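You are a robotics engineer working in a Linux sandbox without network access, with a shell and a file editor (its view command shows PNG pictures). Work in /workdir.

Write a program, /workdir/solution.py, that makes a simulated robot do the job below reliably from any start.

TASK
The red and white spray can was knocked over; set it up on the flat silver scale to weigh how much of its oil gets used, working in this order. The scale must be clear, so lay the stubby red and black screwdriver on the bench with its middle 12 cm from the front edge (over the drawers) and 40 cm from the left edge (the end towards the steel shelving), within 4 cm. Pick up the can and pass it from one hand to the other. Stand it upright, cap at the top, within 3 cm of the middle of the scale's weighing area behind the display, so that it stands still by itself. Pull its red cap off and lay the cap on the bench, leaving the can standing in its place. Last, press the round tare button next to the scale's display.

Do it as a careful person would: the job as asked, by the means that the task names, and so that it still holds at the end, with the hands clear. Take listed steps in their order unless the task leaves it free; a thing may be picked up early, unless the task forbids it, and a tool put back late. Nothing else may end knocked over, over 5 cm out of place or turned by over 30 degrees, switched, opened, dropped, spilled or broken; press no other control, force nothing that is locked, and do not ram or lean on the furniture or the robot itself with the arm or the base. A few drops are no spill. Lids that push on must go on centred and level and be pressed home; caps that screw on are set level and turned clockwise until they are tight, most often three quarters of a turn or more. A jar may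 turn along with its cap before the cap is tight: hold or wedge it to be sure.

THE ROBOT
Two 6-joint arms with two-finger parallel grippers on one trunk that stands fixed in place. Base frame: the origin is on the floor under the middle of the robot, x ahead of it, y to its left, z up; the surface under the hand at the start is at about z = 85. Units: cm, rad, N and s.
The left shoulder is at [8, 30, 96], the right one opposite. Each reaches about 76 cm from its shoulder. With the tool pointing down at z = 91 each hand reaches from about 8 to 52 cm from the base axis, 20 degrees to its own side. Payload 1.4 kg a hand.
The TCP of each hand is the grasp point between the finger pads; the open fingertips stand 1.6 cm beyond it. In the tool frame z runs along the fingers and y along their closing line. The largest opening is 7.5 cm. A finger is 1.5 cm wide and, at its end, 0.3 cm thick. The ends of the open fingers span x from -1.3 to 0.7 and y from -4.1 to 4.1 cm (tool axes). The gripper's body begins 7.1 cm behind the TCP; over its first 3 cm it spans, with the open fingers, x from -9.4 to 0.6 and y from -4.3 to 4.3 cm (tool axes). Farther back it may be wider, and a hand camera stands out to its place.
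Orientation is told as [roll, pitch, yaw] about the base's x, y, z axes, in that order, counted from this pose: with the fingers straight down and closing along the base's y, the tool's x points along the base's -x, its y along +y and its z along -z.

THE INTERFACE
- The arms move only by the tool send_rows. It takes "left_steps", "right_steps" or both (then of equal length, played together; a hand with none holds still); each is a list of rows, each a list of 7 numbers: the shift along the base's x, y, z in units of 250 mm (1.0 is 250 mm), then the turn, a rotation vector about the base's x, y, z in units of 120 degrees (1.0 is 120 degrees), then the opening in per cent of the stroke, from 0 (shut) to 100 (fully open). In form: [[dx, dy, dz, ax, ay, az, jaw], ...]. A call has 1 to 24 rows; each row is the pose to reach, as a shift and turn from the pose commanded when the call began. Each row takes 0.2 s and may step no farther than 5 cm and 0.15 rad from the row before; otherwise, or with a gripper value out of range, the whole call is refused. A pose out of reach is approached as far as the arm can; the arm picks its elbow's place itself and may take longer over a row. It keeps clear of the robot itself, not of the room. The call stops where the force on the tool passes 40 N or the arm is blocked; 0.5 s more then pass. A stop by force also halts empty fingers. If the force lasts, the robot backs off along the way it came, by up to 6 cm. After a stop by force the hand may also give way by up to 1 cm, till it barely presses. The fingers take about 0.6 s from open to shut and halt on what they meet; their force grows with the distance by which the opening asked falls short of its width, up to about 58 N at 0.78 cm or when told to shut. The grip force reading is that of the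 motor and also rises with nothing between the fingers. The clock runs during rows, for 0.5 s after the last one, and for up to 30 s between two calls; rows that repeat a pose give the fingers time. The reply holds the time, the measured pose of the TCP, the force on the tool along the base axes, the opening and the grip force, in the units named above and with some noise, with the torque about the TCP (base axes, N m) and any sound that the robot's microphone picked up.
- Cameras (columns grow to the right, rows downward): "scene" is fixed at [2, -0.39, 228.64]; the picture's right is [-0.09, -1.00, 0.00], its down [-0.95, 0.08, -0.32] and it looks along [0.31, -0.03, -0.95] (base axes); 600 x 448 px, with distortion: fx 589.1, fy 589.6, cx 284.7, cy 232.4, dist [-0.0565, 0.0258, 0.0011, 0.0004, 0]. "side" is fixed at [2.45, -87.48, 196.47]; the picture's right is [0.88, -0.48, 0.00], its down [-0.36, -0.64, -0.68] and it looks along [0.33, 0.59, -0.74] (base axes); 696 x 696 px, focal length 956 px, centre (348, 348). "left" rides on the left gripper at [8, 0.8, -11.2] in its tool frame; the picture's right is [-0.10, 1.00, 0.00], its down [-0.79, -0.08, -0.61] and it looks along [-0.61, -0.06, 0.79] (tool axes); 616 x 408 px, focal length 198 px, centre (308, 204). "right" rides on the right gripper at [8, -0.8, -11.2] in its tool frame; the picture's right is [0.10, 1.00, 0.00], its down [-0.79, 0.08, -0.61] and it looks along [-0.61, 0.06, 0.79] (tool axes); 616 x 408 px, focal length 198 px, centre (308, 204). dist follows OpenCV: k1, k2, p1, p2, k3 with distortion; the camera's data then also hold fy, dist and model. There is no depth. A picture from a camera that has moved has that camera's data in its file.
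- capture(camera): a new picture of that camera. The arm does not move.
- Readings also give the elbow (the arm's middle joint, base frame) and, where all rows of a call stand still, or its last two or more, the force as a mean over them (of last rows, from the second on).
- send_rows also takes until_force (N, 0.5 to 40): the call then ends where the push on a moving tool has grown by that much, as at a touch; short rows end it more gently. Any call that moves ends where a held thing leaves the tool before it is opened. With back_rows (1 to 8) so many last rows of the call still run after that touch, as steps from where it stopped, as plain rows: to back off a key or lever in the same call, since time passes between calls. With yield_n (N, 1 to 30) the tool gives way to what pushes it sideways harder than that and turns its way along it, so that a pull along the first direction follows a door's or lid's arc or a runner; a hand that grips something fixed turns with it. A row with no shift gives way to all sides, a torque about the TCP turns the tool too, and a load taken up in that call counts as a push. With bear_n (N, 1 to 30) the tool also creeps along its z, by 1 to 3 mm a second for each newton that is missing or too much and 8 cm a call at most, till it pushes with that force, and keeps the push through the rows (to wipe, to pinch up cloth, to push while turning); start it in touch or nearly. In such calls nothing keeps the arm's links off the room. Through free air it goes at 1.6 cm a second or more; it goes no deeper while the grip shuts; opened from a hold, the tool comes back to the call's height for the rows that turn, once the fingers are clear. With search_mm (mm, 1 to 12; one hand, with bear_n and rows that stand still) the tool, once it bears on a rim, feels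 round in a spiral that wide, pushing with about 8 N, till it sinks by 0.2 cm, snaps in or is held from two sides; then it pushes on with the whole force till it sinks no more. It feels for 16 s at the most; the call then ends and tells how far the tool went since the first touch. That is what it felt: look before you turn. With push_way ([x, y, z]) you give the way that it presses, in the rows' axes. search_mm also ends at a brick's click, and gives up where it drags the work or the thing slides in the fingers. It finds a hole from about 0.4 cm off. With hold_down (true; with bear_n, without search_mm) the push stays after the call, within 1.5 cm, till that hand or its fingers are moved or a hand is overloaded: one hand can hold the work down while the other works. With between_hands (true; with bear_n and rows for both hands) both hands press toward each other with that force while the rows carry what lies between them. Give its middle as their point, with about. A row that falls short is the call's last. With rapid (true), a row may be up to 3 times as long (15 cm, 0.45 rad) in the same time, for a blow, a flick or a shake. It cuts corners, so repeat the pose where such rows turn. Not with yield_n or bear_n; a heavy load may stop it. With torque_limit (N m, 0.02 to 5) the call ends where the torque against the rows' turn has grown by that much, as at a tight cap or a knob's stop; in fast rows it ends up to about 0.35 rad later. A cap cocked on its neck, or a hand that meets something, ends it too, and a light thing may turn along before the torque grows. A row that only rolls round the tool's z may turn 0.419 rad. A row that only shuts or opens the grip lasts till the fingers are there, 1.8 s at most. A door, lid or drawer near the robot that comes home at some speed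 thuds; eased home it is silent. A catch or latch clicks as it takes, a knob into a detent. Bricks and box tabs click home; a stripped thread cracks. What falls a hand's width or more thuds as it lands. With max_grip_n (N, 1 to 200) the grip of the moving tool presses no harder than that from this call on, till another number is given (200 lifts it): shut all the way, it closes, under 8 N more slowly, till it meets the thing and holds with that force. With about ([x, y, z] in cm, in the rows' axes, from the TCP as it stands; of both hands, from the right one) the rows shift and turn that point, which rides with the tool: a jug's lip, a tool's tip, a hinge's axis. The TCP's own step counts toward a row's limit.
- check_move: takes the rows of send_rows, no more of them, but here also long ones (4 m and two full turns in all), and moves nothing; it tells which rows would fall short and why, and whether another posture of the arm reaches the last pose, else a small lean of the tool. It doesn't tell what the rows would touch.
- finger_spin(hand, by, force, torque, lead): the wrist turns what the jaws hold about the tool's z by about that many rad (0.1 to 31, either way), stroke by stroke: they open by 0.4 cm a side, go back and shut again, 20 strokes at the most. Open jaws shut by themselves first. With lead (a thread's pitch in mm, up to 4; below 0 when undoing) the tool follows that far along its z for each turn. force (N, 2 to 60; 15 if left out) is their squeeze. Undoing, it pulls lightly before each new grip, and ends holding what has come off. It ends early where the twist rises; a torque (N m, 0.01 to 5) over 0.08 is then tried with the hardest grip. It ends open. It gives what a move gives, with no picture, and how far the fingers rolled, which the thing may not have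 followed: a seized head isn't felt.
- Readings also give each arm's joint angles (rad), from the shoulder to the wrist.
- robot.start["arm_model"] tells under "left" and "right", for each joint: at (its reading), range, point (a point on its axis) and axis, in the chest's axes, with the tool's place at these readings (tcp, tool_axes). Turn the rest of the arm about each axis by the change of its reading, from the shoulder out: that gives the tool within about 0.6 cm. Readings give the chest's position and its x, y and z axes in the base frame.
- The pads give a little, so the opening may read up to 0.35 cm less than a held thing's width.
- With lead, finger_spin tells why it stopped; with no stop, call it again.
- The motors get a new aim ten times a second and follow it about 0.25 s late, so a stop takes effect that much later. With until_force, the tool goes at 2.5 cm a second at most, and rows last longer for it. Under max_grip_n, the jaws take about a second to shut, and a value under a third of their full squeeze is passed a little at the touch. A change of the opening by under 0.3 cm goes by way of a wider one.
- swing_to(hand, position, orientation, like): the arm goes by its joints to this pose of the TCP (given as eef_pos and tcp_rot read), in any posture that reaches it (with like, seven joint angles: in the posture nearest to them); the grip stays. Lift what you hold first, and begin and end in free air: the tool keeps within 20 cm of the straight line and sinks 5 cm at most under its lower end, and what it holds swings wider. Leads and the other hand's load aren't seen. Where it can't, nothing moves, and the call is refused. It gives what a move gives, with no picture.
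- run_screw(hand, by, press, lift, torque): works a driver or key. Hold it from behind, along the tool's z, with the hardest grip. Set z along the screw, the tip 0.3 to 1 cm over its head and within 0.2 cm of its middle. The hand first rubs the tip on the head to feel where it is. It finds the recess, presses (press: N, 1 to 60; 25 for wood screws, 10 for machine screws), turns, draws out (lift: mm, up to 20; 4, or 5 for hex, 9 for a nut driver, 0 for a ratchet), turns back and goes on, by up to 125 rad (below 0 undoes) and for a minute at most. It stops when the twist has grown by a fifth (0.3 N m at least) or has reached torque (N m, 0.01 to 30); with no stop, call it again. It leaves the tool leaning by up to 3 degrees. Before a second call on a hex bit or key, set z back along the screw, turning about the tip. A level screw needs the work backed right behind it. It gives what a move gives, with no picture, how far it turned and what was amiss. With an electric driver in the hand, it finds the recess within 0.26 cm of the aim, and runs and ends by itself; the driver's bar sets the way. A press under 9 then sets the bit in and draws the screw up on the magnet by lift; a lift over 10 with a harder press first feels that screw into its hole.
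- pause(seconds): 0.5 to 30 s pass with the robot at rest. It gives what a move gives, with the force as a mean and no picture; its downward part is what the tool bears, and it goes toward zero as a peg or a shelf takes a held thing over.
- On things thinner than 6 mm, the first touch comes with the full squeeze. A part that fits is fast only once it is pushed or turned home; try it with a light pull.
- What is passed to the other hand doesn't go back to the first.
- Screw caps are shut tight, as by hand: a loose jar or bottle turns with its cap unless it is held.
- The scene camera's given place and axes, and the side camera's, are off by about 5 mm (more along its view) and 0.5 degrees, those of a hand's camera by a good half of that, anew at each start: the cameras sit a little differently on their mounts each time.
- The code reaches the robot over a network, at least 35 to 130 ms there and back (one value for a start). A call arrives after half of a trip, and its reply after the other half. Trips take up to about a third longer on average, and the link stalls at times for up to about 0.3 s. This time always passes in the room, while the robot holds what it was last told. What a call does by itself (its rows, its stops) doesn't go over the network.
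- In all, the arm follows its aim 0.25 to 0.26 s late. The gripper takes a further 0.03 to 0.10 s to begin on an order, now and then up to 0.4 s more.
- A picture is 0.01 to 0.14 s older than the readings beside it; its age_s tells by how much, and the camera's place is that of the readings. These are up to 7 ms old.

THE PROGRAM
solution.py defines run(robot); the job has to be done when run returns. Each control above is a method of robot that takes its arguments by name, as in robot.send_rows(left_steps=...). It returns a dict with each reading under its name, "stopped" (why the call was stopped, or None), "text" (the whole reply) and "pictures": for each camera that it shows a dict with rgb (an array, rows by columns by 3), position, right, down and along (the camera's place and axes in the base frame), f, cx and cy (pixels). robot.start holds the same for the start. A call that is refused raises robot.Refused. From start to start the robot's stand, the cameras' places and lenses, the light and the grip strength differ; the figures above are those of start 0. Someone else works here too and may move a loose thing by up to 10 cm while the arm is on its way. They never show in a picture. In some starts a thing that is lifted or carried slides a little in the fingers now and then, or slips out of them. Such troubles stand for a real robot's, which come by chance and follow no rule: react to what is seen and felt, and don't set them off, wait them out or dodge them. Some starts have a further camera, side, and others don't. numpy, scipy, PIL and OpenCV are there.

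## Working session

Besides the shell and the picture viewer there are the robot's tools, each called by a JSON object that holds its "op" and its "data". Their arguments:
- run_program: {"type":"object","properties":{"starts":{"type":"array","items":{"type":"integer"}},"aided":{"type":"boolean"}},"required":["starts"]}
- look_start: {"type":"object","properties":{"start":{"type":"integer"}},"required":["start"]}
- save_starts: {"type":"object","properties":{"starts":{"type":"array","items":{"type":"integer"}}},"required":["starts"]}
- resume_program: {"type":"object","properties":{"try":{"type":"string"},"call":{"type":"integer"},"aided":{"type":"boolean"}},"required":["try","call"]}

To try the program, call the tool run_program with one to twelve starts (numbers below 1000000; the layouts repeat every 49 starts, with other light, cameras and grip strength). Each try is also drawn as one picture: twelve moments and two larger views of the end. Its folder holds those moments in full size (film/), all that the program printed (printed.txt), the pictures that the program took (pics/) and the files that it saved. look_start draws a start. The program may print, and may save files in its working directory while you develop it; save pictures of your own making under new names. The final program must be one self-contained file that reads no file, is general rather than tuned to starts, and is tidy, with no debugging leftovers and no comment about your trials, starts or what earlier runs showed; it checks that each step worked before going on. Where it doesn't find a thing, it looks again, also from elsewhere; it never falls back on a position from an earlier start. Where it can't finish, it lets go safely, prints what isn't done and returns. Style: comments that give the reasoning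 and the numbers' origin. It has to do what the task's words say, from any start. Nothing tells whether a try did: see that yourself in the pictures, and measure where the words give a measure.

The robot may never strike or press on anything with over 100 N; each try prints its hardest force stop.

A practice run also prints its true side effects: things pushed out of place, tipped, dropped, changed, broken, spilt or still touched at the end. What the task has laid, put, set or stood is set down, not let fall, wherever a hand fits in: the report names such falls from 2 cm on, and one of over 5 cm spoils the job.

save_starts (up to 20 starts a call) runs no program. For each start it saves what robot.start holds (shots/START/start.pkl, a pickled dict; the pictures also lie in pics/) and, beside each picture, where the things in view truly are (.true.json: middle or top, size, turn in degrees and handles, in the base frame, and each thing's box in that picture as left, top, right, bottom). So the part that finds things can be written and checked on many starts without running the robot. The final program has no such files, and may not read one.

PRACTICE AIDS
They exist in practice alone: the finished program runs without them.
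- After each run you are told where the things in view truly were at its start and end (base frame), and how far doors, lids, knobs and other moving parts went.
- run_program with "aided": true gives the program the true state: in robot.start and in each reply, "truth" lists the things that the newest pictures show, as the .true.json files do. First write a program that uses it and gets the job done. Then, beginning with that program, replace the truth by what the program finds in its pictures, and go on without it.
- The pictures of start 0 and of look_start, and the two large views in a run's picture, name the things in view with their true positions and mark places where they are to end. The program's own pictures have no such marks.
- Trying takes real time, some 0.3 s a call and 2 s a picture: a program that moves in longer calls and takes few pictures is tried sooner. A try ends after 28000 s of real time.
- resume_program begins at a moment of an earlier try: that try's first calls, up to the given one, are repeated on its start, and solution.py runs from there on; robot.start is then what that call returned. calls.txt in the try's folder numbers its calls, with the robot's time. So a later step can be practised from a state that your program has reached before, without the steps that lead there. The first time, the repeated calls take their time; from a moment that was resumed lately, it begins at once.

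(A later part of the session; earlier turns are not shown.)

{"op": "run_program", "data": {"starts": [400,401,402,403,404,405,406,407,408,409]}}

```text
start 400: the program ran to its end; ended at 262 s after 133 calls; force stops 0; side effects: none; picture: runs/032_start400/film.png
truly, at the start (base frame, cm): stubby screwdriver middle [52.8, -5.0, 88.4], turned -90.0 degrees; loading bench top [58.5, -7.5, 85.0], turned -90.0 degrees; penetrating oil can middle [54.4, -37.6, 88.3], turned -150.0 degrees; parts scale pan top [54.8, -5.0, 86.8], turned -90.0 degrees; parts scale tare button middle [44.4, -10.5, 86.9], slid to -0.0 (shut 0.0, open 0.2); oilstone middle [41.2, -38.2, 86.2], turned -1.0 degrees; sponge middle [50.0, 35.0, 86.6]; tape measure middle [49.0, -20.0, 88.3], turned -90.0 degrees; clamp drawer middle [45.1, -36.0, 72.1], slid to 0.0 (shut 0.0, open 38.0); tool drawer middle [45.1, 21.0, 72.1], slid to 0.0 (shut 0.0, open 38.0); job card middle [60.5, -31.0, 85.1], turned -86.0 degrees; lid middle [57.9, -43.9, 88.3], turned -150.0 degrees; aluminium offcut middle [61.0, 43.9, 85.8], turned -90.0 degrees; aluminium offcut middle [59.2, 47.0, 86.1], turned -90.0 degrees; scrap tin middle [61.0, 46.0, 88.0], turned -90.0 degrees; inspection stamp middle [61.0, -46.5, 88.5], turned -148.0 degrees
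truly, at the end (base frame, cm): stubby screwdriver middle [39.8, 15.5, 86.6], turned 22.0 degrees; loading bench top [58.5, -7.5, 85.0], turned -90.0 degrees; penetrating oil can middle [54.5, -5.1, 94.9], turned 60.0 degrees; parts scale pan top [54.8, -5.0, 86.8], turned -90.0 degrees; parts scale tare button middle [44.4, -10.5, 86.9], slid to -0.0 (shut 0.0, open 0.2); oilstone middle [41.2, -38.2, 86.2], turned -1.0 degrees; lid middle [38.1, -22.5, 87.3], turned -33.0 degrees; sponge middle [50.0, 35.0, 86.6]; tape measure middle [49.0, -20.0, 88.3], turned -90.0 degrees; aluminium offcut middle [59.2, 47.0, 86.1], turned -90.0 degrees; inspection stamp middle [61.0, -46.5, 88.5], turned -148.0 degrees; scrap tin middle [61.0, 46.0, 88.0], turned -90.0 degrees; aluminium offcut middle [61.0, 43.9, 85.8], turned -90.0 degrees; clamp drawer middle [45.1, -36.0, 72.1], slid to 0.0 (shut 0.0, open 38.0); ink pad middle [57.5, -56.0, 85.6], turned -93.0 degrees; job card middle [60.5, -31.0, 85.1], turned -86.0 degrees
truly, parts that move: parts scale tare button slides from 0 (shut) to 2 (open) mm: -0 at the start, -0 to 2 on the way, -0 at the end; clamp drawer slides from 0 (shut) to 380 (open) mm: 0 at the start, 0 to 0 on the way, 0 at the end; tool drawer slides from 0 (shut) to 380 (open) mm: 0 at the start, 0 to 0 on the way, 0 at the end; chuck lever turns from 0 (shut) to 100 (open) degrees: 90.3 at the start, 90.3 to 90.3 on the way, 90.3 at the end; right chuck jaw slides from 0 (shut) to 10 (open) mm: 7.9 at the start, 7.9 to 7.9 on the way, 7.9 at the end; left chuck jaw slides from 0 (shut) to 10 (open) mm: 7.9 at the start, 7.9 to 7.9 on the way, 7.9 at the end; rear chuck jaw slides from 0 (shut) to 10 (open) mm: 7.9 at the start, 7.9 to 7.9 on the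 way, 7.9 at the end
The job is done.

start 401: the program ran to its end; ended at 260 s after 140 calls; force stops 0; side effects: none; picture: runs/032_start401/film.png
truly, at the start (base frame, cm): stubby screwdriver middle [57.8, -5.0, 88.4], turned -90.0 degrees; loading bench top [63.5, -7.5, 85.0], turned -90.0 degrees; penetrating oil can middle [59.4, -37.6, 88.3], turned -150.0 degrees; parts scale pan top [59.8, -5.0, 86.8], turned -90.0 degrees; parts scale tare button middle [49.4, -10.5, 86.9], slid to -0.0 (shut 0.0, open 0.2); oilstone middle [46.2, -38.2, 86.2], turned -1.0 degrees; sponge middle [55.0, 35.0, 86.6]; tape measure middle [54.0, -20.0, 88.3], turned -90.0 degrees; clamp drawer middle [50.1, -36.0, 72.1], slid to 0.0 (shut 0.0, open 38.0); tool drawer middle [50.1, 21.0, 72.1], slid to 0.0 (shut 0.0, open 38.0); job card middle [65.5, -31.0, 85.1], turned -86.0 degrees; lid middle [62.9, -43.9, 88.3], turned -150.0 degrees; aluminium offcut middle [64.2, 47.0, 86.1], turned -90.0 degrees; scrap tin middle [66.0, 46.0, 88.0], turned -90.0 degrees; inspection stamp middle [66.0, -46.5, 88.5], turned -148.0 degrees; parts scale middle [58.0, -5.0, 85.9], turned -90.0 degrees
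truly, at the end (base frame, cm): stubby screwdriver middle [43.6, 15.2, 86.6], turned -67.0 degrees; loading bench top [63.5, -7.5, 85.0], turned -90.0 degrees; penetrating oil can middle [59.8, -5.1, 94.9], turned 42.0 degrees; parts scale pan top [59.8, -5.0, 86.8], turned -90.0 degrees; parts scale tare button middle [49.4, -10.5, 86.9], slid to -0.0 (shut 0.0, open 0.2); oilstone middle [46.2, -38.2, 86.2], turned -1.0 degrees; lid middle [44.0, -26.1, 87.3], turned -33.0 degrees; sponge middle [55.0, 35.0, 86.6]; tape measure middle [54.0, -20.0, 88.3], turned -90.0 degrees; clamp drawer middle [50.1, -36.0, 72.1], slid to 0.0 (shut 0.0, open 38.0); aluminium offcut middle [64.2, 47.0, 86.1], turned -90.0 degrees; inspection stamp middle [66.0, -46.5, 88.5], turned -148.0 degrees; scrap tin middle [66.0, 46.0, 88.0], turned -90.0 degrees; ink pad middle [62.5, -56.0, 85.6], turned -93.0 degrees; job card middle [65.5, -31.0, 85.1], turned -86.0 degrees; aluminium offcut middle [67.8, 47.1, 85.9], turned -90.0 degrees
truly, parts that move: parts scale tare button slides from 0 (shut) to 2 (open) mm: -0 at the start, -0 to 2 on the way, -0 at the end; clamp drawer slides from 0 (shut) to 380 (open) mm: 0 at the start, 0 to 0 on the way, 0 at the end; tool drawer slides from 0 (shut) to 380 (open) mm: 0 at the start, 0 to 0 on the way, 0 at the end; chuck lever turns from 0 (shut) to 100 (open) degrees: 90.3 at the start, 90.3 to 90.3 on the way, 90.3 at the end; right chuck jaw slides from 0 (shut) to 10 (open) mm: 7.9 at the start, 7.9 to 7.9 on the way, 7.9 at the end; left chuck jaw slides from 0 (shut) to 10 (open) mm: 7.9 at the start, 7.9 to 7.9 on the way, 7.9 at the end; rear chuck jaw slides from 0 (shut) to 10 (open) mm: 7.9 at the start, 7.9 to 7.9 on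 the way, 7.9 at the end
The job is done.

start 402: the program ran to its end; ended at 258 s after 144 calls; force stops 0; side effects: none; picture: runs/032_start402/film.png
truly, at the start (base frame, cm): stubby screwdriver middle [57.8, 0.0, 88.4], turned -90.0 degrees; loading bench top [63.5, -2.5, 85.0], turned -90.0 degrees; penetrating oil can middle [59.4, -32.6, 88.3], turned -150.0 degrees; parts scale pan top [59.8, 0.0, 86.8], turned -90.0 degrees; parts scale tare button middle [49.4, -5.5, 86.9], slid to -0.0 (shut 0.0, open 0.2); oilstone middle [46.2, -33.2, 86.2], turned -1.0 degrees; sponge middle [55.0, 40.0, 86.6]; tool drawer middle [50.1, 26.0, 72.1], slid to 0.0 (shut 0.0, open 38.0); clamp drawer middle [50.1, -31.0, 72.1], slid to 0.0 (shut 0.0, open 38.0); tape measure middle [54.0, -15.0, 88.3], turned -90.0 degrees; chuck lever middle [63.9, 15.1, 89.6], turned to 90.3 degrees (shut 0.0, open 100.0); left chuck jaw middle [71.8, 24.8, 91.1], slid to 0.79 (shut 0.0, open 1.0); aluminium offcut middle [64.2, 52.0, 86.1], turned -90.0 degrees; scrap tin middle [66.0, 51.0, 88.0], turned -90.0 degrees; lid middle [62.9, -38.9, 88.3], turned -150.0 degrees; right chuck jaw middle [71.8, 17.2, 91.1], slid to 0.79 (shut 0.0, open 1.0)
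truly, at the end (base frame, cm): stubby screwdriver middle [44.4, 20.5, 86.6], turned -64.0 degrees; loading bench top [63.5, -2.5, 85.0], turned -90.0 degrees; penetrating oil can middle [59.7, -0.2, 94.9], turned 18.0 degrees; parts scale pan top [59.8, 0.0, 86.8], turned -90.0 degrees; parts scale tare button middle [49.4, -5.5, 86.9], slid to -0.0 (shut 0.0, open 0.2); oilstone middle [46.2, -33.2, 86.2], turned -1.0 degrees; lid middle [42.3, -21.1, 87.3], turned -32.0 degrees; sponge middle [55.0, 40.0, 86.6]; tape measure middle [54.0, -15.0, 88.3], turned -90.0 degrees; ink pad middle [62.5, -51.0, 85.6], turned -93.0 degrees; inspection stamp middle [66.0, -41.5, 88.5], turned -148.0 degrees; clamp drawer middle [50.1, -31.0, 72.1], slid to 0.0 (shut 0.0, open 38.0); aluminium offcut middle [64.2, 52.0, 86.1], turned -90.0 degrees; tool drawer middle [50.1, 26.0, 72.1], slid to 0.0 (shut 0.0, open 38.0); scrap tin middle [66.0, 51.0, 88.0], turned -90.0 degrees; job card middle [65.5, -26.0, 85.1], turned -86.0 degrees
truly, parts that move: parts scale tare button slides from 0 (shut) to 2 (open) mm: -0 at the start, -0 to 2 on the way, -0 at the end; tool drawer slides from 0 (shut) to 380 (open) mm: 0 at the start, 0 to 0 on the way, 0 at the end; clamp drawer slides from 0 (shut) to 380 (open) mm: 0 at the start, 0 to 0 on the way, 0 at the end; chuck lever turns from 0 (shut) to 100 (open) degrees: 90.3 at the start, 90.3 to 90.3 on the way, 90.3 at the end; left chuck jaw slides from 0 (shut) to 10 (open) mm: 7.9 at the start, 7.9 to 7.9 on the way, 7.9 at the end; right chuck jaw slides from 0 (shut) to 10 (open) mm: 7.9 at the start, 7.9 to 7.9 on the way, 7.9 at the end; rear chuck jaw slides from 0 (shut) to 10 (open) mm: 7.9 at the start, 7.9 to 7.9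 on the way, 7.9 at the end
The job is done.

start 403: the program ran to its end; ended at 270 s after 146 calls; force stops 0; side effects: none; picture: runs/032_start403/film.png
truly, at the start (base frame, cm): stubby screwdriver middle [62.8, -5.0, 88.4], turned -90.0 degrees; loading bench top [68.5, -7.5, 85.0], turned -90.0 degrees; penetrating oil can middle [64.4, -37.6, 88.3], turned -150.0 degrees; parts scale pan top [64.8, -5.0, 86.8], turned -90.0 degrees; parts scale tare button middle [54.4, -10.5, 86.9], slid to -0.0 (shut 0.0, open 0.2); oilstone middle [51.2, -38.2, 86.2], turned -1.0 degrees; tape measure middle [59.0, -20.0, 88.3], turned -90.0 degrees; clamp drawer middle [55.1, -36.0, 72.1], slid to 0.0 (shut 0.0, open 38.0); tool drawer middle [55.1, 21.0, 72.1], slid to 0.0 (shut 0.0, open 38.0); job card middle [70.5, -31.0, 85.1], turned -86.0 degrees; lid middle [67.9, -43.9, 88.3], turned -150.0 degrees; parts scale middle [63.0, -5.0, 85.9], turned -90.0 degrees; scrap tin middle [71.0, 46.0, 88.0], turned -90.0 degrees; chuck lever middle [68.9, 10.1, 89.6], turned to 90.3 degrees (shut 0.0, open 100.0); inspection stamp middle [71.0, -46.5, 88.5], turned -148.0 degrees; left chuck jaw middle [76.8, 19.8, 91.1], slid to 0.79 (shut 0.0, open 1.0)
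truly, at the end (base frame, cm): stubby screwdriver middle [49.0, 15.7, 86.6], turned 6.0 degrees; loading bench top [68.5, -7.5, 85.0], turned -90.0 degrees; penetrating oil can middle [64.7, -5.2, 94.9], turned 53.0 degrees; parts scale pan top [64.8, -5.0, 86.8], turned -90.0 degrees; parts scale tare button middle [54.4, -10.5, 86.9], slid to -0.0 (shut 0.0, open 0.2); oilstone middle [51.2, -38.2, 86.2], turned -1.0 degrees; lid middle [52.9, -49.8, 87.3], turned 8.0 degrees; tape measure middle [59.0, -20.0, 88.3], turned -90.0 degrees; clamp drawer middle [55.1, -36.0, 72.1], slid to 0.0 (shut 0.0, open 38.0); inspection stamp middle [71.0, -46.5, 88.5], turned -148.0 degrees; ink pad middle [67.5, -56.0, 85.6], turned -93.0 degrees; tool drawer middle [55.1, 21.0, 72.1], slid to 0.0 (shut 0.0, open 38.0); job card middle [70.5, -31.0, 85.1], turned -86.0 degrees
truly, parts that move: parts scale tare button slides from 0 (shut) to 2 (open) mm: -0 at the start, -0 to 2 on the way, -0 at the end; clamp drawer slides from 0 (shut) to 380 (open) mm: 0 at the start, 0 to 0 on the way, 0 at the end; tool drawer slides from 0 (shut) to 380 (open) mm: 0 at the start, 0 to 0 on the way, 0 at the end; chuck lever turns from 0 (shut) to 100 (open) degrees: 90.3 at the start, 90.3 to 90.3 on the way, 90.3 at the end; left chuck jaw slides from 0 (shut) to 10 (open) mm: 7.9 at the start, 7.9 to 7.9 on the way, 7.9 at the end; right chuck jaw slides from 0 (shut) to 10 (open) mm: 7.9 at the start, 7.9 to 7.9 on the way, 7.9 at the end; rear chuck jaw slides from 0 (shut) to 10 (open) mm: 7.9 at the start, 7.9 to 7.9 on the way, 7.9 at the end
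The job is done.

start 404: the program ran to its end; ended at 276 s after 149 calls; force stops 0; side effects: none; picture: runs/032_start404/film.png
truly, at the start (base frame, cm): stubby screwdriver middle [57.8, -10.0, 88.4], turned -90.0 degrees; loading bench top [63.5, -12.5, 85.0], turned -90.0 degrees; penetrating oil can middle [59.4, -42.6, 88.3], turned -150.0 degrees; parts scale pan top [59.8, -10.0, 86.8], turned -90.0 degrees; parts scale tare button middle [49.4, -15.5, 86.9], slid to -0.0 (shut 0.0, open 0.2); oilstone middle [46.2, -43.2, 86.2], turned -1.0 degrees; tape measure middle [54.0, -25.0, 88.3], turned -90.0 degrees; sponge middle [55.0, 30.0, 86.6]; clamp drawer middle [50.1, -41.0, 72.1], slid to 0.0 (shut 0.0, open 38.0); tool drawer middle [50.1, 16.0, 72.1], slid to 0.0 (shut 0.0, open 38.0); job card middle [65.5, -36.0, 85.1], turned -86.0 degrees; parts scale middle [58.0, -10.0, 85.9], turned -90.0 degrees; aluminium offcut middle [64.2, 42.0, 86.1], turned -90.0 degrees; aluminium offcut middle [66.0, 38.9, 85.8], turned -90.0 degrees; scrap tin middle [66.0, 41.0, 88.0], turned -90.0 degrees; lid middle [62.9, -48.9, 88.3], turned -150.0 degrees
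truly, at the end (base frame, cm): stubby screwdriver middle [44.7, 9.3, 86.6], turned -90.0 degrees; loading bench top [63.5, -12.5, 85.0], turned -90.0 degrees; penetrating oil can middle [59.4, -10.3, 94.9], turned 43.0 degrees; parts scale pan top [59.8, -10.0, 86.8], turned -90.0 degrees; parts scale tare button middle [49.4, -15.5, 86.9], slid to -0.0 (shut 0.0, open 0.2); oilstone middle [46.2, -43.2, 86.2], turned -1.0 degrees; lid middle [49.0, -54.3, 87.3], turned -15.0 degrees; sponge middle [55.0, 30.0, 86.6]; tape measure middle [54.0, -25.0, 88.3], turned -90.0 degrees; clamp drawer middle [50.1, -41.0, 72.1], slid to 0.0 (shut 0.0, open 38.0); aluminium offcut middle [64.2, 42.0, 86.1], turned -90.0 degrees; scrap tin middle [66.0, 41.0, 88.0], turned -90.0 degrees; aluminium offcut middle [66.0, 38.9, 85.8], turned -90.0 degrees; job card middle [65.5, -36.0, 85.1], turned -86.0 degrees; inspection stamp middle [66.0, -51.5, 88.5], turned -148.0 degrees; aluminium offcut middle [67.8, 42.1, 85.9], turned -90.0 degrees
truly, parts that move: parts scale tare button slides from 0 (shut) to 2 (open) mm: -0 at the start, -0 to 2 on the way, -0 at the end; clamp drawer slides from 0 (shut) to 380 (open) mm: 0 at the start, 0 to 0 on the way, 0 at the end; tool drawer slides from 0 (shut) to 380 (open) mm: 0 at the start, 0 to 0 on the way, 0 at the end; chuck lever turns from 0 (shut) to 100 (open) degrees: 90.3 at the start, 90.3 to 90.3 on the way, 90.3 at the end; right chuck jaw slides from 0 (shut) to 10 (open) mm: 7.9 at the start, 7.9 to 7.9 on the way, 7.9 at the end; left chuck jaw slides from 0 (shut) to 10 (open) mm: 7.9 at the start, 7.9 to 7.9 on the way, 7.9 at the end; rear chuck jaw slides from 0 (shut) to 10 (open) mm: 7.9 at the start, 7.9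 to 7.9 on the way, 7.9 at the end
While laying the screwdriver in its place: the screwdriver is not where it was.
The job is done.

start 405: the program ran to its end; ended at 256 s after 137 calls; force stops 0; side effects: none; picture: runs/032_start405/film.png
truly, at the start (base frame, cm): stubby screwdriver middle [52.8, -5.0, 88.4], turned -90.0 degrees; loading bench top [58.5, -7.5, 85.0], turned -90.0 degrees; penetrating oil can middle [54.4, -37.6, 88.3], turned -150.0 degrees; parts scale pan top [54.8, -5.0, 86.8], turned -90.0 degrees; parts scale tare button middle [44.4, -10.5, 86.9], slid to -0.0 (shut 0.0, open 0.2); oilstone middle [41.2, -38.2, 86.2], turned -1.0 degrees; sponge middle [50.0, 35.0, 86.6]; tape measure middle [49.0, -20.0, 88.3], turned -90.0 degrees; clamp drawer middle [45.1, -36.0, 72.1], slid to 0.0 (shut 0.0, open 38.0); tool drawer middle [45.1, 21.0, 72.1], slid to 0.0 (shut 0.0, open 38.0); job card middle [60.5, -31.0, 85.1], turned -86.0 degrees; lid middle [57.9, -43.9, 88.3], turned -150.0 degrees; aluminium offcut middle [61.0, 43.9, 85.8], turned -90.0 degrees; aluminium offcut middle [59.2, 47.0, 86.1], turned -90.0 degrees; scrap tin middle [61.0, 46.0, 88.0], turned -90.0 degrees; inspection stamp middle [61.0, -46.5, 88.5], turned -148.0 degrees
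truly, at the end (base frame, cm): stubby screwdriver middle [39.5, 15.1, 86.6], turned 21.0 degrees; loading bench top [58.5, -7.5, 85.0], turned -90.0 degrees; penetrating oil can middle [55.2, -5.3, 94.9], turned 62.0 degrees; parts scale pan top [54.8, -5.0, 86.8], turned -90.0 degrees; parts scale tare button middle [44.4, -10.5, 86.9], slid to -0.0 (shut 0.0, open 0.2); oilstone middle [41.2, -38.2, 86.2], turned -1.0 degrees; lid middle [37.5, -23.1, 87.3], turned -18.0 degrees; sponge middle [50.0, 35.0, 86.6]; tape measure middle [49.0, -20.0, 88.3], turned -90.0 degrees; aluminium offcut middle [59.2, 47.0, 86.1], turned -90.0 degrees; scrap tin middle [61.0, 46.0, 88.0], turned -90.0 degrees; inspection stamp middle [61.0, -46.5, 88.5], turned -148.0 degrees; aluminium offcut middle [61.0, 43.9, 85.8], turned -90.0 degrees; ink pad middle [57.5, -56.0, 85.6], turned -93.0 degrees; clamp drawer middle [45.1, -36.0, 72.1], slid to 0.0 (shut 0.0, open 38.0); job card middle [60.5, -31.0, 85.1], turned -86.0 degrees
truly, parts that move: parts scale tare button slides from 0 (shut) to 2 (open) mm: -0 at the start, -0 to 2 on the way, -0 at the end; clamp drawer slides from 0 (shut) to 380 (open) mm: 0 at the start, 0 to 0 on the way, 0 at the end; tool drawer slides from 0 (shut) to 380 (open) mm: 0 at the start, 0 to 0 on the way, 0 at the end; chuck lever turns from 0 (shut) to 100 (open) degrees: 90.3 at the start, 90.3 to 90.3 on the way, 90.3 at the end; right chuck jaw slides from 0 (shut) to 10 (open) mm: 7.9 at the start, 7.9 to 7.9 on the way, 7.9 at the end; left chuck jaw slides from 0 (shut) to 10 (open) mm: 7.9 at the start, 7.9 to 7.9 on the way, 7.9 at the end; rear chuck jaw slides from 0 (shut) to 10 (open) mm: 7.9 at the start, 7.9 to 7.9 on the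 way, 7.9 at the end
The job is done.

start 406: the program ran to its end; ended at 355 s after 191 calls; force stops 0; side effects: none; picture: runs/032_start406/film.png
truly, at the start (base frame, cm): stubby screwdriver middle [57.8, -5.0, 88.4], turned -90.0 degrees; loading bench top [63.5, -7.5, 85.0], turned -90.0 degrees; penetrating oil can middle [59.4, -37.6, 88.3], turned -150.0 degrees; parts scale pan top [59.8, -5.0, 86.8], turned -90.0 degrees; parts scale tare button middle [49.4, -10.5, 86.9], slid to -0.0 (shut 0.0, open 0.2); oilstone middle [46.2, -38.2, 86.2], turned -1.0 degrees; sponge middle [55.0, 35.0, 86.6]; tape measure middle [54.0, -20.0, 88.3], turned -90.0 degrees; clamp drawer middle [50.1, -36.0, 72.1], slid to 0.0 (shut 0.0, open 38.0); tool drawer middle [50.1, 21.0, 72.1], slid to 0.0 (shut 0.0, open 38.0); job card middle [65.5, -31.0, 85.1], turned -86.0 degrees; lid middle [62.9, -43.9, 88.3], turned -150.0 degrees; aluminium offcut middle [64.2, 47.0, 86.1], turned -90.0 degrees; scrap tin middle [66.0, 46.0, 88.0], turned -90.0 degrees; inspection stamp middle [66.0, -46.5, 88.5], turned -148.0 degrees; parts scale middle [58.0, -5.0, 85.9], turned -90.0 degrees
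truly, at the end (base frame, cm): stubby screwdriver middle [45.5, 14.5, 86.6], turned -61.0 degrees; loading bench top [63.5, -7.5, 85.0], turned -90.0 degrees; penetrating oil can middle [59.7, -5.0, 94.9], turned 48.0 degrees; parts scale pan top [59.8, -5.0, 86.8], turned -90.0 degrees; parts scale tare button middle [49.4, -10.5, 86.9], slid to -0.0 (shut 0.0, open 0.2); oilstone middle [46.2, -38.2, 86.2], turned -1.0 degrees; lid middle [48.2, -49.6, 87.3], turned 0.0 degrees; sponge middle [55.0, 35.0, 86.6]; tape measure middle [54.0, -20.0, 88.3], turned -90.0 degrees; clamp drawer middle [50.1, -36.0, 72.1], slid to 0.0 (shut 0.0, open 38.0); aluminium offcut middle [64.2, 47.0, 86.1], turned -90.0 degrees; inspection stamp middle [66.0, -46.5, 88.5], turned -148.0 degrees; scrap tin middle [66.0, 46.0, 88.0], turned -90.0 degrees; ink pad middle [62.5, -56.0, 85.6], turned -93.0 degrees; job card middle [65.5, -31.0, 85.1], turned -86.0 degrees; aluminium offcut middle [67.8, 47.1, 85.9], turned -90.0 degrees
truly, parts that move: parts scale tare button slides from 0 (shut) to 2 (open) mm: -0 at the start, -0 to 2 on the way, -0 at the end; clamp drawer slides from 0 (shut) to 380 (open) mm: 0 at the start, 0 to 0 on the way, 0 at the end; tool drawer slides from 0 (shut) to 380 (open) mm: 0 at the start, 0 to 0 on the way, 0 at the end; chuck lever turns from 0 (shut) to 100 (open) degrees: 90.3 at the start, 90.3 to 90.3 on the way, 90.3 at the end; right chuck jaw slides from 0 (shut) to 10 (open) mm: 7.9 at the start, 7.9 to 7.9 on the way, 7.9 at the end; left chuck jaw slides from 0 (shut) to 10 (open) mm: 7.9 at the start, 7.9 to 7.9 on the way, 7.9 at the end; rear chuck jaw slides from 0 (shut) to 10 (open) mm: 7.9 at the start, 7.9 to 7.9 on the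 way, 7.9 at the end
While laying the screwdriver in its place: the screwdriver is not where it was.
While laying the screwdriver in its place: the left hand stopped: stopped in row 12 (left hand): the held thing left the tool; the commanded pose is now the measured one.
While laying the screwdriver in its place: the left hand stopped: stopped in row 9 (left hand): the held thing left the tool; the commanded pose is now the measured one.
The job is done.

start 407: the program ran to its end; ended at 278 s after 147 calls; force stops 0; side effects: none; picture: runs/032_start407/film.png
truly, at the start (base frame, cm): stubby screwdriver middle [57.8, 0.0, 88.4], turned -90.0 degrees; loading bench top [63.5, -2.5, 85.0], turned -90.0 degrees; penetrating oil can middle [59.4, -32.6, 88.3], turned -150.0 degrees; parts scale pan top [59.8, 0.0, 86.8], turned -90.0 degrees; parts scale tare button middle [49.4, -5.5, 86.9], slid to -0.0 (shut 0.0, open 0.2); oilstone middle [46.2, -33.2, 86.2], turned -1.0 degrees; sponge middle [55.0, 40.0, 86.6]; tool drawer middle [50.1, 26.0, 72.1], slid to 0.0 (shut 0.0, open 38.0); clamp drawer middle [50.1, -31.0, 72.1], slid to 0.0 (shut 0.0, open 38.0); tape measure middle [54.0, -15.0, 88.3], turned -90.0 degrees; chuck lever middle [63.9, 15.1, 89.6], turned to 90.3 degrees (shut 0.0, open 100.0); aluminium offcut middle [66.0, 48.9, 85.8], turned -90.0 degrees; left chuck jaw middle [71.8, 24.8, 91.1], slid to 0.79 (shut 0.0, open 1.0); aluminium offcut middle [64.2, 52.0, 86.1], turned -90.0 degrees; scrap tin middle [66.0, 51.0, 88.0], turned -90.0 degrees; lid middle [62.9, -38.9, 88.3], turned -150.0 degrees
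truly, at the end (base frame, cm): stubby screwdriver middle [44.3, 19.7, 86.4], turned 16.0 degrees; loading bench top [63.5, -2.5, 85.0], turned -90.0 degrees; penetrating oil can middle [59.3, -0.1, 94.9], turned 27.0 degrees; parts scale pan top [59.8, 0.0, 86.8], turned -90.0 degrees; parts scale tare button middle [49.4, -5.5, 86.9], slid to -0.0 (shut 0.0, open 0.2); oilstone middle [46.2, -33.2, 86.2], turned -1.0 degrees; lid middle [44.6, -20.9, 87.3], turned -46.0 degrees; sponge middle [55.0, 40.0, 86.6]; tape measure middle [54.0, -15.0, 88.3], turned -90.0 degrees; ink pad middle [62.5, -51.0, 85.6], turned -93.0 degrees; clamp drawer middle [50.1, -31.0, 72.1], slid to 0.0 (shut 0.0, open 38.0); inspection stamp middle [66.0, -41.5, 88.5], turned -148.0 degrees; aluminium offcut middle [64.2, 52.0, 86.1], turned -90.0 degrees; tool drawer middle [50.1, 26.0, 72.1], slid to 0.0 (shut 0.0, open 38.0); scrap tin middle [66.0, 51.0, 88.0], turned -90.0 degrees; aluminium offcut middle [66.0, 48.9, 85.8], turned -90.0 degrees
truly, parts that move: parts scale tare button slides from 0 (shut) to 2 (open) mm: -0 at the start, -0 to 2 on the way, -0 at the end; tool drawer slides from 0 (shut) to 380 (open) mm: 0 at the start, 0 to 0 on the way, 0 at the end; clamp drawer slides from 0 (shut) to 380 (open) mm: 0 at the start, 0 to 0 on the way, 0 at the end; chuck lever turns from 0 (shut) to 100 (open) degrees: 90.3 at the start, 90.3 to 90.3 on the way, 90.3 at the end; left chuck jaw slides from 0 (shut) to 10 (open) mm: 7.9 at the start, 7.9 to 7.9 on the way, 7.9 at the end; right chuck jaw slides from 0 (shut) to 10 (open) mm: 7.9 at the start, 7.9 to 7.9 on the way, 7.9 at the end; rear chuck jaw slides from 0 (shut) to 10 (open) mm: 7.9 at the start, 7.9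 to 7.9 on the way, 7.9 at the end
While laying the screwdriver in its place: the screwdriver is not where it was.
The job is done.

start 408: the program ran to its end; ended at 308 s after 165 calls; force stops 0; side effects: none; picture: runs/032_start408/film.png
truly, at the start (base frame, cm): stubby screwdriver middle [62.8, -5.0, 88.4], turned -90.0 degrees; loading bench top [68.5, -7.5, 85.0], turned -90.0 degrees; penetrating oil can middle [64.4, -37.6, 88.3], turned -150.0 degrees; parts scale pan top [64.8, -5.0, 86.8], turned -90.0 degrees; parts scale tare button middle [54.4, -10.5, 86.9], slid to -0.0 (shut 0.0, open 0.2); oilstone middle [51.2, -38.2, 86.2], turned -1.0 degrees; sponge middle [60.0, 35.0, 86.6]; tape measure middle [59.0, -20.0, 88.3], turned -90.0 degrees; clamp drawer middle [55.1, -36.0, 72.1], slid to 0.0 (shut 0.0, open 38.0); tool drawer middle [55.1, 21.0, 72.1], slid to 0.0 (shut 0.0, open 38.0); job card middle [70.5, -31.0, 85.1], turned -86.0 degrees; lid middle [67.9, -43.9, 88.3], turned -150.0 degrees; aluminium offcut middle [69.2, 47.0, 86.1], turned -90.0 degrees; aluminium offcut middle [71.0, 43.9, 85.8], turned -90.0 degrees; parts scale middle [63.0, -5.0, 85.9], turned -90.0 degrees; scrap tin middle [71.0, 46.0, 88.0], turned -90.0 degrees
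truly, at the end (base frame, cm): stubby screwdriver middle [49.0, 15.3, 86.6], turned -71.0 degrees; loading bench top [68.5, -7.5, 85.0], turned -90.0 degrees; penetrating oil can middle [64.9, -5.2, 94.9], turned 87.0 degrees; parts scale pan top [64.8, -5.0, 86.8], turned -90.0 degrees; parts scale tare button middle [54.4, -10.5, 86.9], slid to -0.0 (shut 0.0, open 0.2); oilstone middle [51.2, -38.2, 86.2], turned -1.0 degrees; lid middle [53.6, -49.6, 87.3], turned 37.0 degrees; sponge middle [60.0, 35.0, 86.6]; tape measure middle [59.0, -20.0, 88.3], turned -90.0 degrees; clamp drawer middle [55.1, -36.0, 72.1], slid to 0.0 (shut 0.0, open 38.0); aluminium offcut middle [69.2, 47.0, 86.1], turned -90.0 degrees; inspection stamp middle [71.0, -46.5, 88.5], turned -148.0 degrees; ink pad middle [67.5, -56.0, 85.6], turned -93.0 degrees; scrap tin middle [71.0, 46.0, 88.0], turned -90.0 degrees; job card middle [70.4, -30.9, 85.1], turned -86.0 degrees; aluminium offcut middle [71.0, 43.9, 85.8], turned -90.0 degrees
truly, parts that move: parts scale tare button slides from 0 (shut) to 2 (open) mm: -0 at the start, -0 to 2 on the way, -0 at the end; clamp drawer slides from 0 (shut) to 380 (open) mm: 0 at the start, 0 to 0 on the way, 0 at the end; tool drawer slides from 0 (shut) to 380 (open) mm: 0 at the start, 0 to 0 on the way, 0 at the end; chuck lever turns from 0 (shut) to 100 (open) degrees: 90.3 at the start, 90.3 to 90.3 on the way, 90.3 at the end; right chuck jaw slides from 0 (shut) to 10 (open) mm: 7.9 at the start, 7.9 to 7.9 on the way, 7.9 at the end; left chuck jaw slides from 0 (shut) to 10 (open) mm: 7.9 at the start, 7.9 to 7.9 on the way, 7.9 at the end; rear chuck jaw slides from 0 (shut) to 10 (open) mm: 7.9 at the start, 7.9 to 7.9 on the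 way, 7.9 at the end
While passing the can and standing it on the scale: the right hand stopped: stopped in row 9 (right hand): the held thing left the tool; the commanded pose is now the measured one.
The job is done.

start 409: the program ran to its end; ended at 271 s after 144 calls; force stops 0; side effects: none; picture: runs/032_start409/film.png
truly, at the start (base frame, cm): stubby screwdriver middle [57.8, -10.0, 88.4], turned -90.0 degrees; loading bench top [63.5, -12.5, 85.0], turned -90.0 degrees; penetrating oil can middle [59.4, -42.6, 88.3], turned -150.0 degrees; parts scale pan top [59.8, -10.0, 86.8], turned -90.0 degrees; parts scale tare button middle [49.4, -15.5, 86.9], slid to -0.0 (shut 0.0, open 0.2); tape measure middle [54.0, -25.0, 88.3], turned -90.0 degrees; oilstone middle [46.2, -43.2, 86.2], turned -1.0 degrees; sponge middle [55.0, 30.0, 86.6]; clamp drawer middle [50.1, -41.0, 72.1], slid to 0.0 (shut 0.0, open 38.0); tool drawer middle [50.1, 16.0, 72.1], slid to 0.0 (shut 0.0, open 38.0); job card middle [65.5, -36.0, 85.1], turned -86.0 degrees; parts scale middle [58.0, -10.0, 85.9], turned -90.0 degrees; aluminium offcut middle [64.2, 42.0, 86.1], turned -90.0 degrees; scrap tin middle [66.0, 41.0, 88.0], turned -90.0 degrees; aluminium offcut middle [67.8, 42.1, 85.9], turned -90.0 degrees; lid middle [62.9, -48.9, 88.3], turned -150.0 degrees
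truly, at the end (base frame, cm): stubby screwdriver middle [44.3, 9.9, 86.6], turned 1.0 degrees; loading bench top [63.5, -12.5, 85.0], turned -90.0 degrees; penetrating oil can middle [59.7, -10.5, 94.9], turned 49.0 degrees; parts scale pan top [59.8, -10.0, 86.8], turned -90.0 degrees; parts scale tare button middle [49.4, -15.5, 86.9], slid to -0.0 (shut 0.0, open 0.2); oilstone middle [46.2, -43.2, 86.2], turned -1.0 degrees; lid middle [43.7, -54.6, 87.3], turned 6.0 degrees; sponge middle [55.0, 30.0, 86.6]; tape measure middle [54.0, -25.0, 88.3], turned -90.0 degrees; aluminium offcut middle [64.2, 42.0, 86.1], turned -90.0 degrees; clamp drawer middle [50.1, -41.0, 72.1], slid to 0.0 (shut 0.0, open 38.0); scrap tin middle [66.0, 41.0, 88.0], turned -90.0 degrees; job card middle [65.5, -36.0, 85.1], turned -86.0 degrees; inspection stamp middle [66.0, -51.5, 88.5], turned -148.0 degrees; aluminium offcut middle [67.8, 42.1, 85.9], turned -90.0 degrees; ink pad middle [62.5, -61.0, 85.6], turned -93.0 degrees
truly, parts that move: parts scale tare button slides from 0 (shut) to 2 (open) mm: -0 at the start, -0 to 2 on the way, -0 at the end; clamp drawer slides from 0 (shut) to 380 (open) mm: 0 at the start, 0 to 0 on the way, 0 at the end; tool drawer slides from 0 (shut) to 380 (open) mm: 0 at the start, 0 to 0 on the way, 0 at the end; chuck lever turns from 0 (shut) to 100 (open) degrees: 90.3 at the start, 90.3 to 90.3 on the way, 90.3 at the end; right chuck jaw slides from 0 (shut) to 10 (open) mm: 7.9 at the start, 7.9 to 7.9 on the way, 7.9 at the end; left chuck jaw slides from 0 (shut) to 10 (open) mm: 7.9 at the start, 7.9 to 7.9 on the way, 7.9 at the end; rear chuck jaw slides from 0 (shut) to 10 (open) mm: 7.9 at the start, 7.9 to 7.9 on the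 way, 7.9 at the end
The job is done.
```

View /workdir/runs/032_start406/film.png

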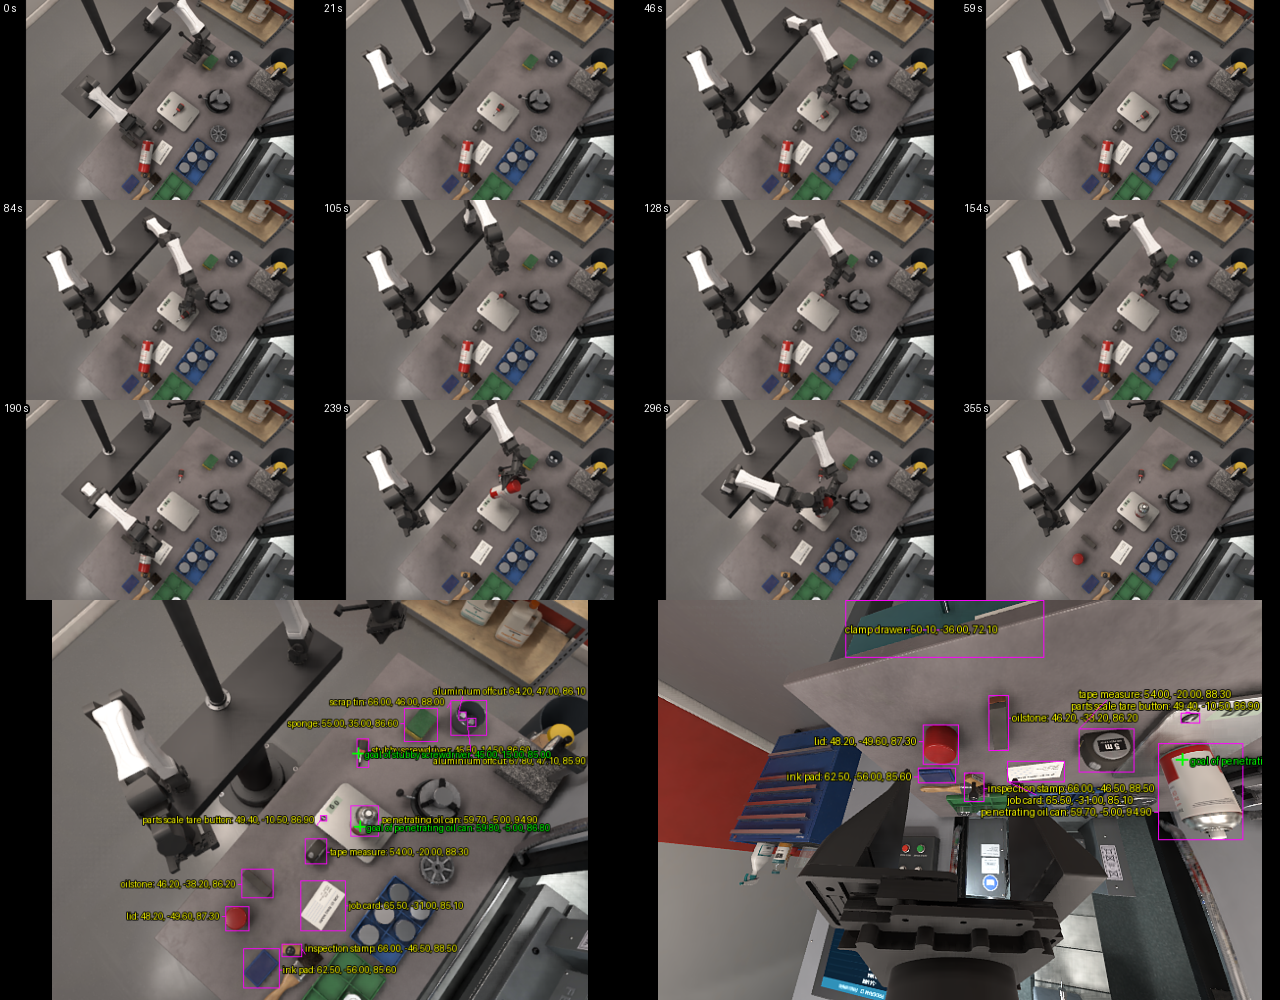

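View /workdir/runs/032_start408/film.png

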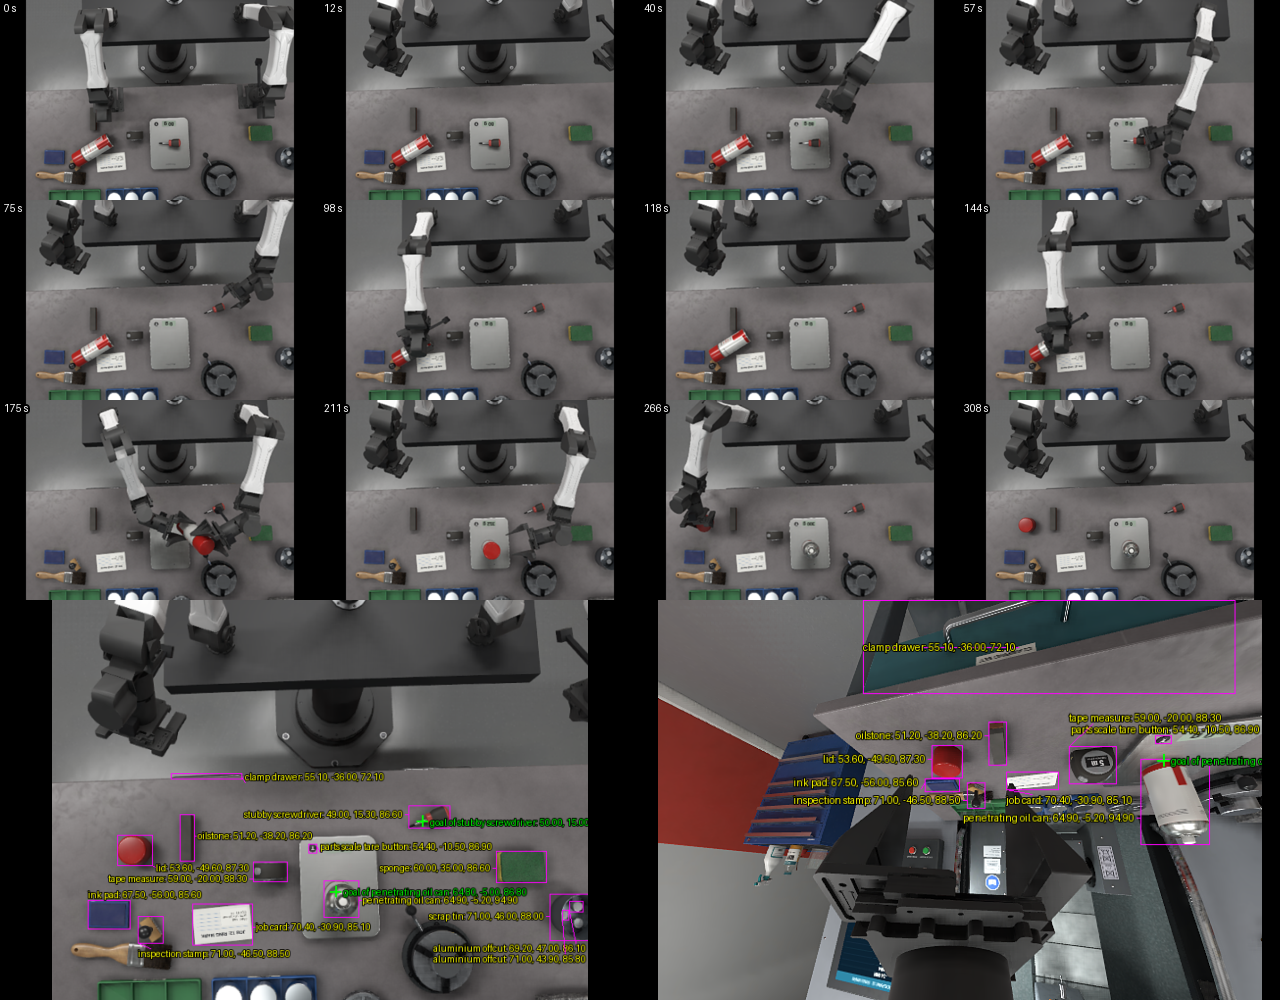

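```bash
cd /workdir && ls runs/032_start408 && grep -n -i -E "thud|left the tool|sound|click|stopped" runs/032_start40*/calls.txt | cut -c1-260 | head -60
```

```text
calls.txt
film
film.png
pics
printed.txt
solution.py
```

```bash
cd /workdir && cmp solution.py runs/032_start400/solution.py && echo "delivered file = file that ran"
grep -n -E "^(import|from) " solution.py
echo "--- file access / leftovers:"; grep -n -i -E "open\(|imread|imwrite|pickle|np\.load|np\.save|truth|debug|trial|TODO|start [0-9]" solution.py
echo "--- prints:"; grep -n "print(" solution.py
python3 - <<'E'
import numpy as np
R={400:((54.8,-5),(39.8,15.5),(54.5,-5.1)),401:((59.8,-5),(43.6,15.2),(59.8,-5.1)),402:((59.8,0),(44.4,20.5),(59.7,-.2)),
403:((64.8,-5),(49,15.7),(64.7,-5.2)),404:((59.8,-10),(44.7,9.3),(59.4,-10.3)),405:((54.8,-5),(39.5,15.1),(55.2,-5.3)),
406:((59.8,-5),(45.5,14.5),(59.7,-5)),407:((59.8,0),(44.3,19.7),(59.3,-.1)),408:((64.8,-5),(49,15.3),(64.9,-5.2)),409:((59.8,-10),(44.3,9.9),(59.7,-10.5))}
for s,(p,d,c) in R.items():
    p=np.array(p); g=p+[45-59.8,20]
    print(s,'driver off %.1f'%np.linalg.norm(g-d),'can off %.1f'%np.linalg.norm(p-c))
E
```

```text
delivered file = file that ran
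10:import copy
12:import cv2
13:import numpy as np
14:from scipy.optimize import least_squares
15:from scipy.spatial import ConvexHull
16:from scipy.spatial.transform import Rotation
--- file access / leftovers:
--- prints:
683:    def footprint(self, model, pose, margin):
690:        self.top[self.footprint(model, pose, 0)] = model.hull(pose)[:, 2].max()
693:        area = self.footprint(model, pose, 2.5)     # with its shadow and the slant of the view
1319:                    print(f"While backing off, {trouble}.")
1330:                print(f"While putting things down, {trouble}.")
1334:                print(f"The {arm.name} hand still holds the {arm.load.name}, rather than drop it.")
1663:            print("The job is done.")
1666:            print(f"While {to_do[0][1]}: {trouble}.")
1669:    print("Not done: " + "; ".join(name for _, name in to_do) + ".")
400 driver off 0.5 can off 0.3
401 driver off 1.4 can off 0.1
402 driver off 0.8 can off 0.2
403 driver off 1.2 can off 0.2
404 driver off 0.8 can off 0.5
405 driver off 0.5 can off 0.5
406 driver off 0.7 can off 0.1
407 driver off 0.8 can off 0.5
408 driver off 1.0 can off 0.2
409 driver off 0.7 can off 0.5
```

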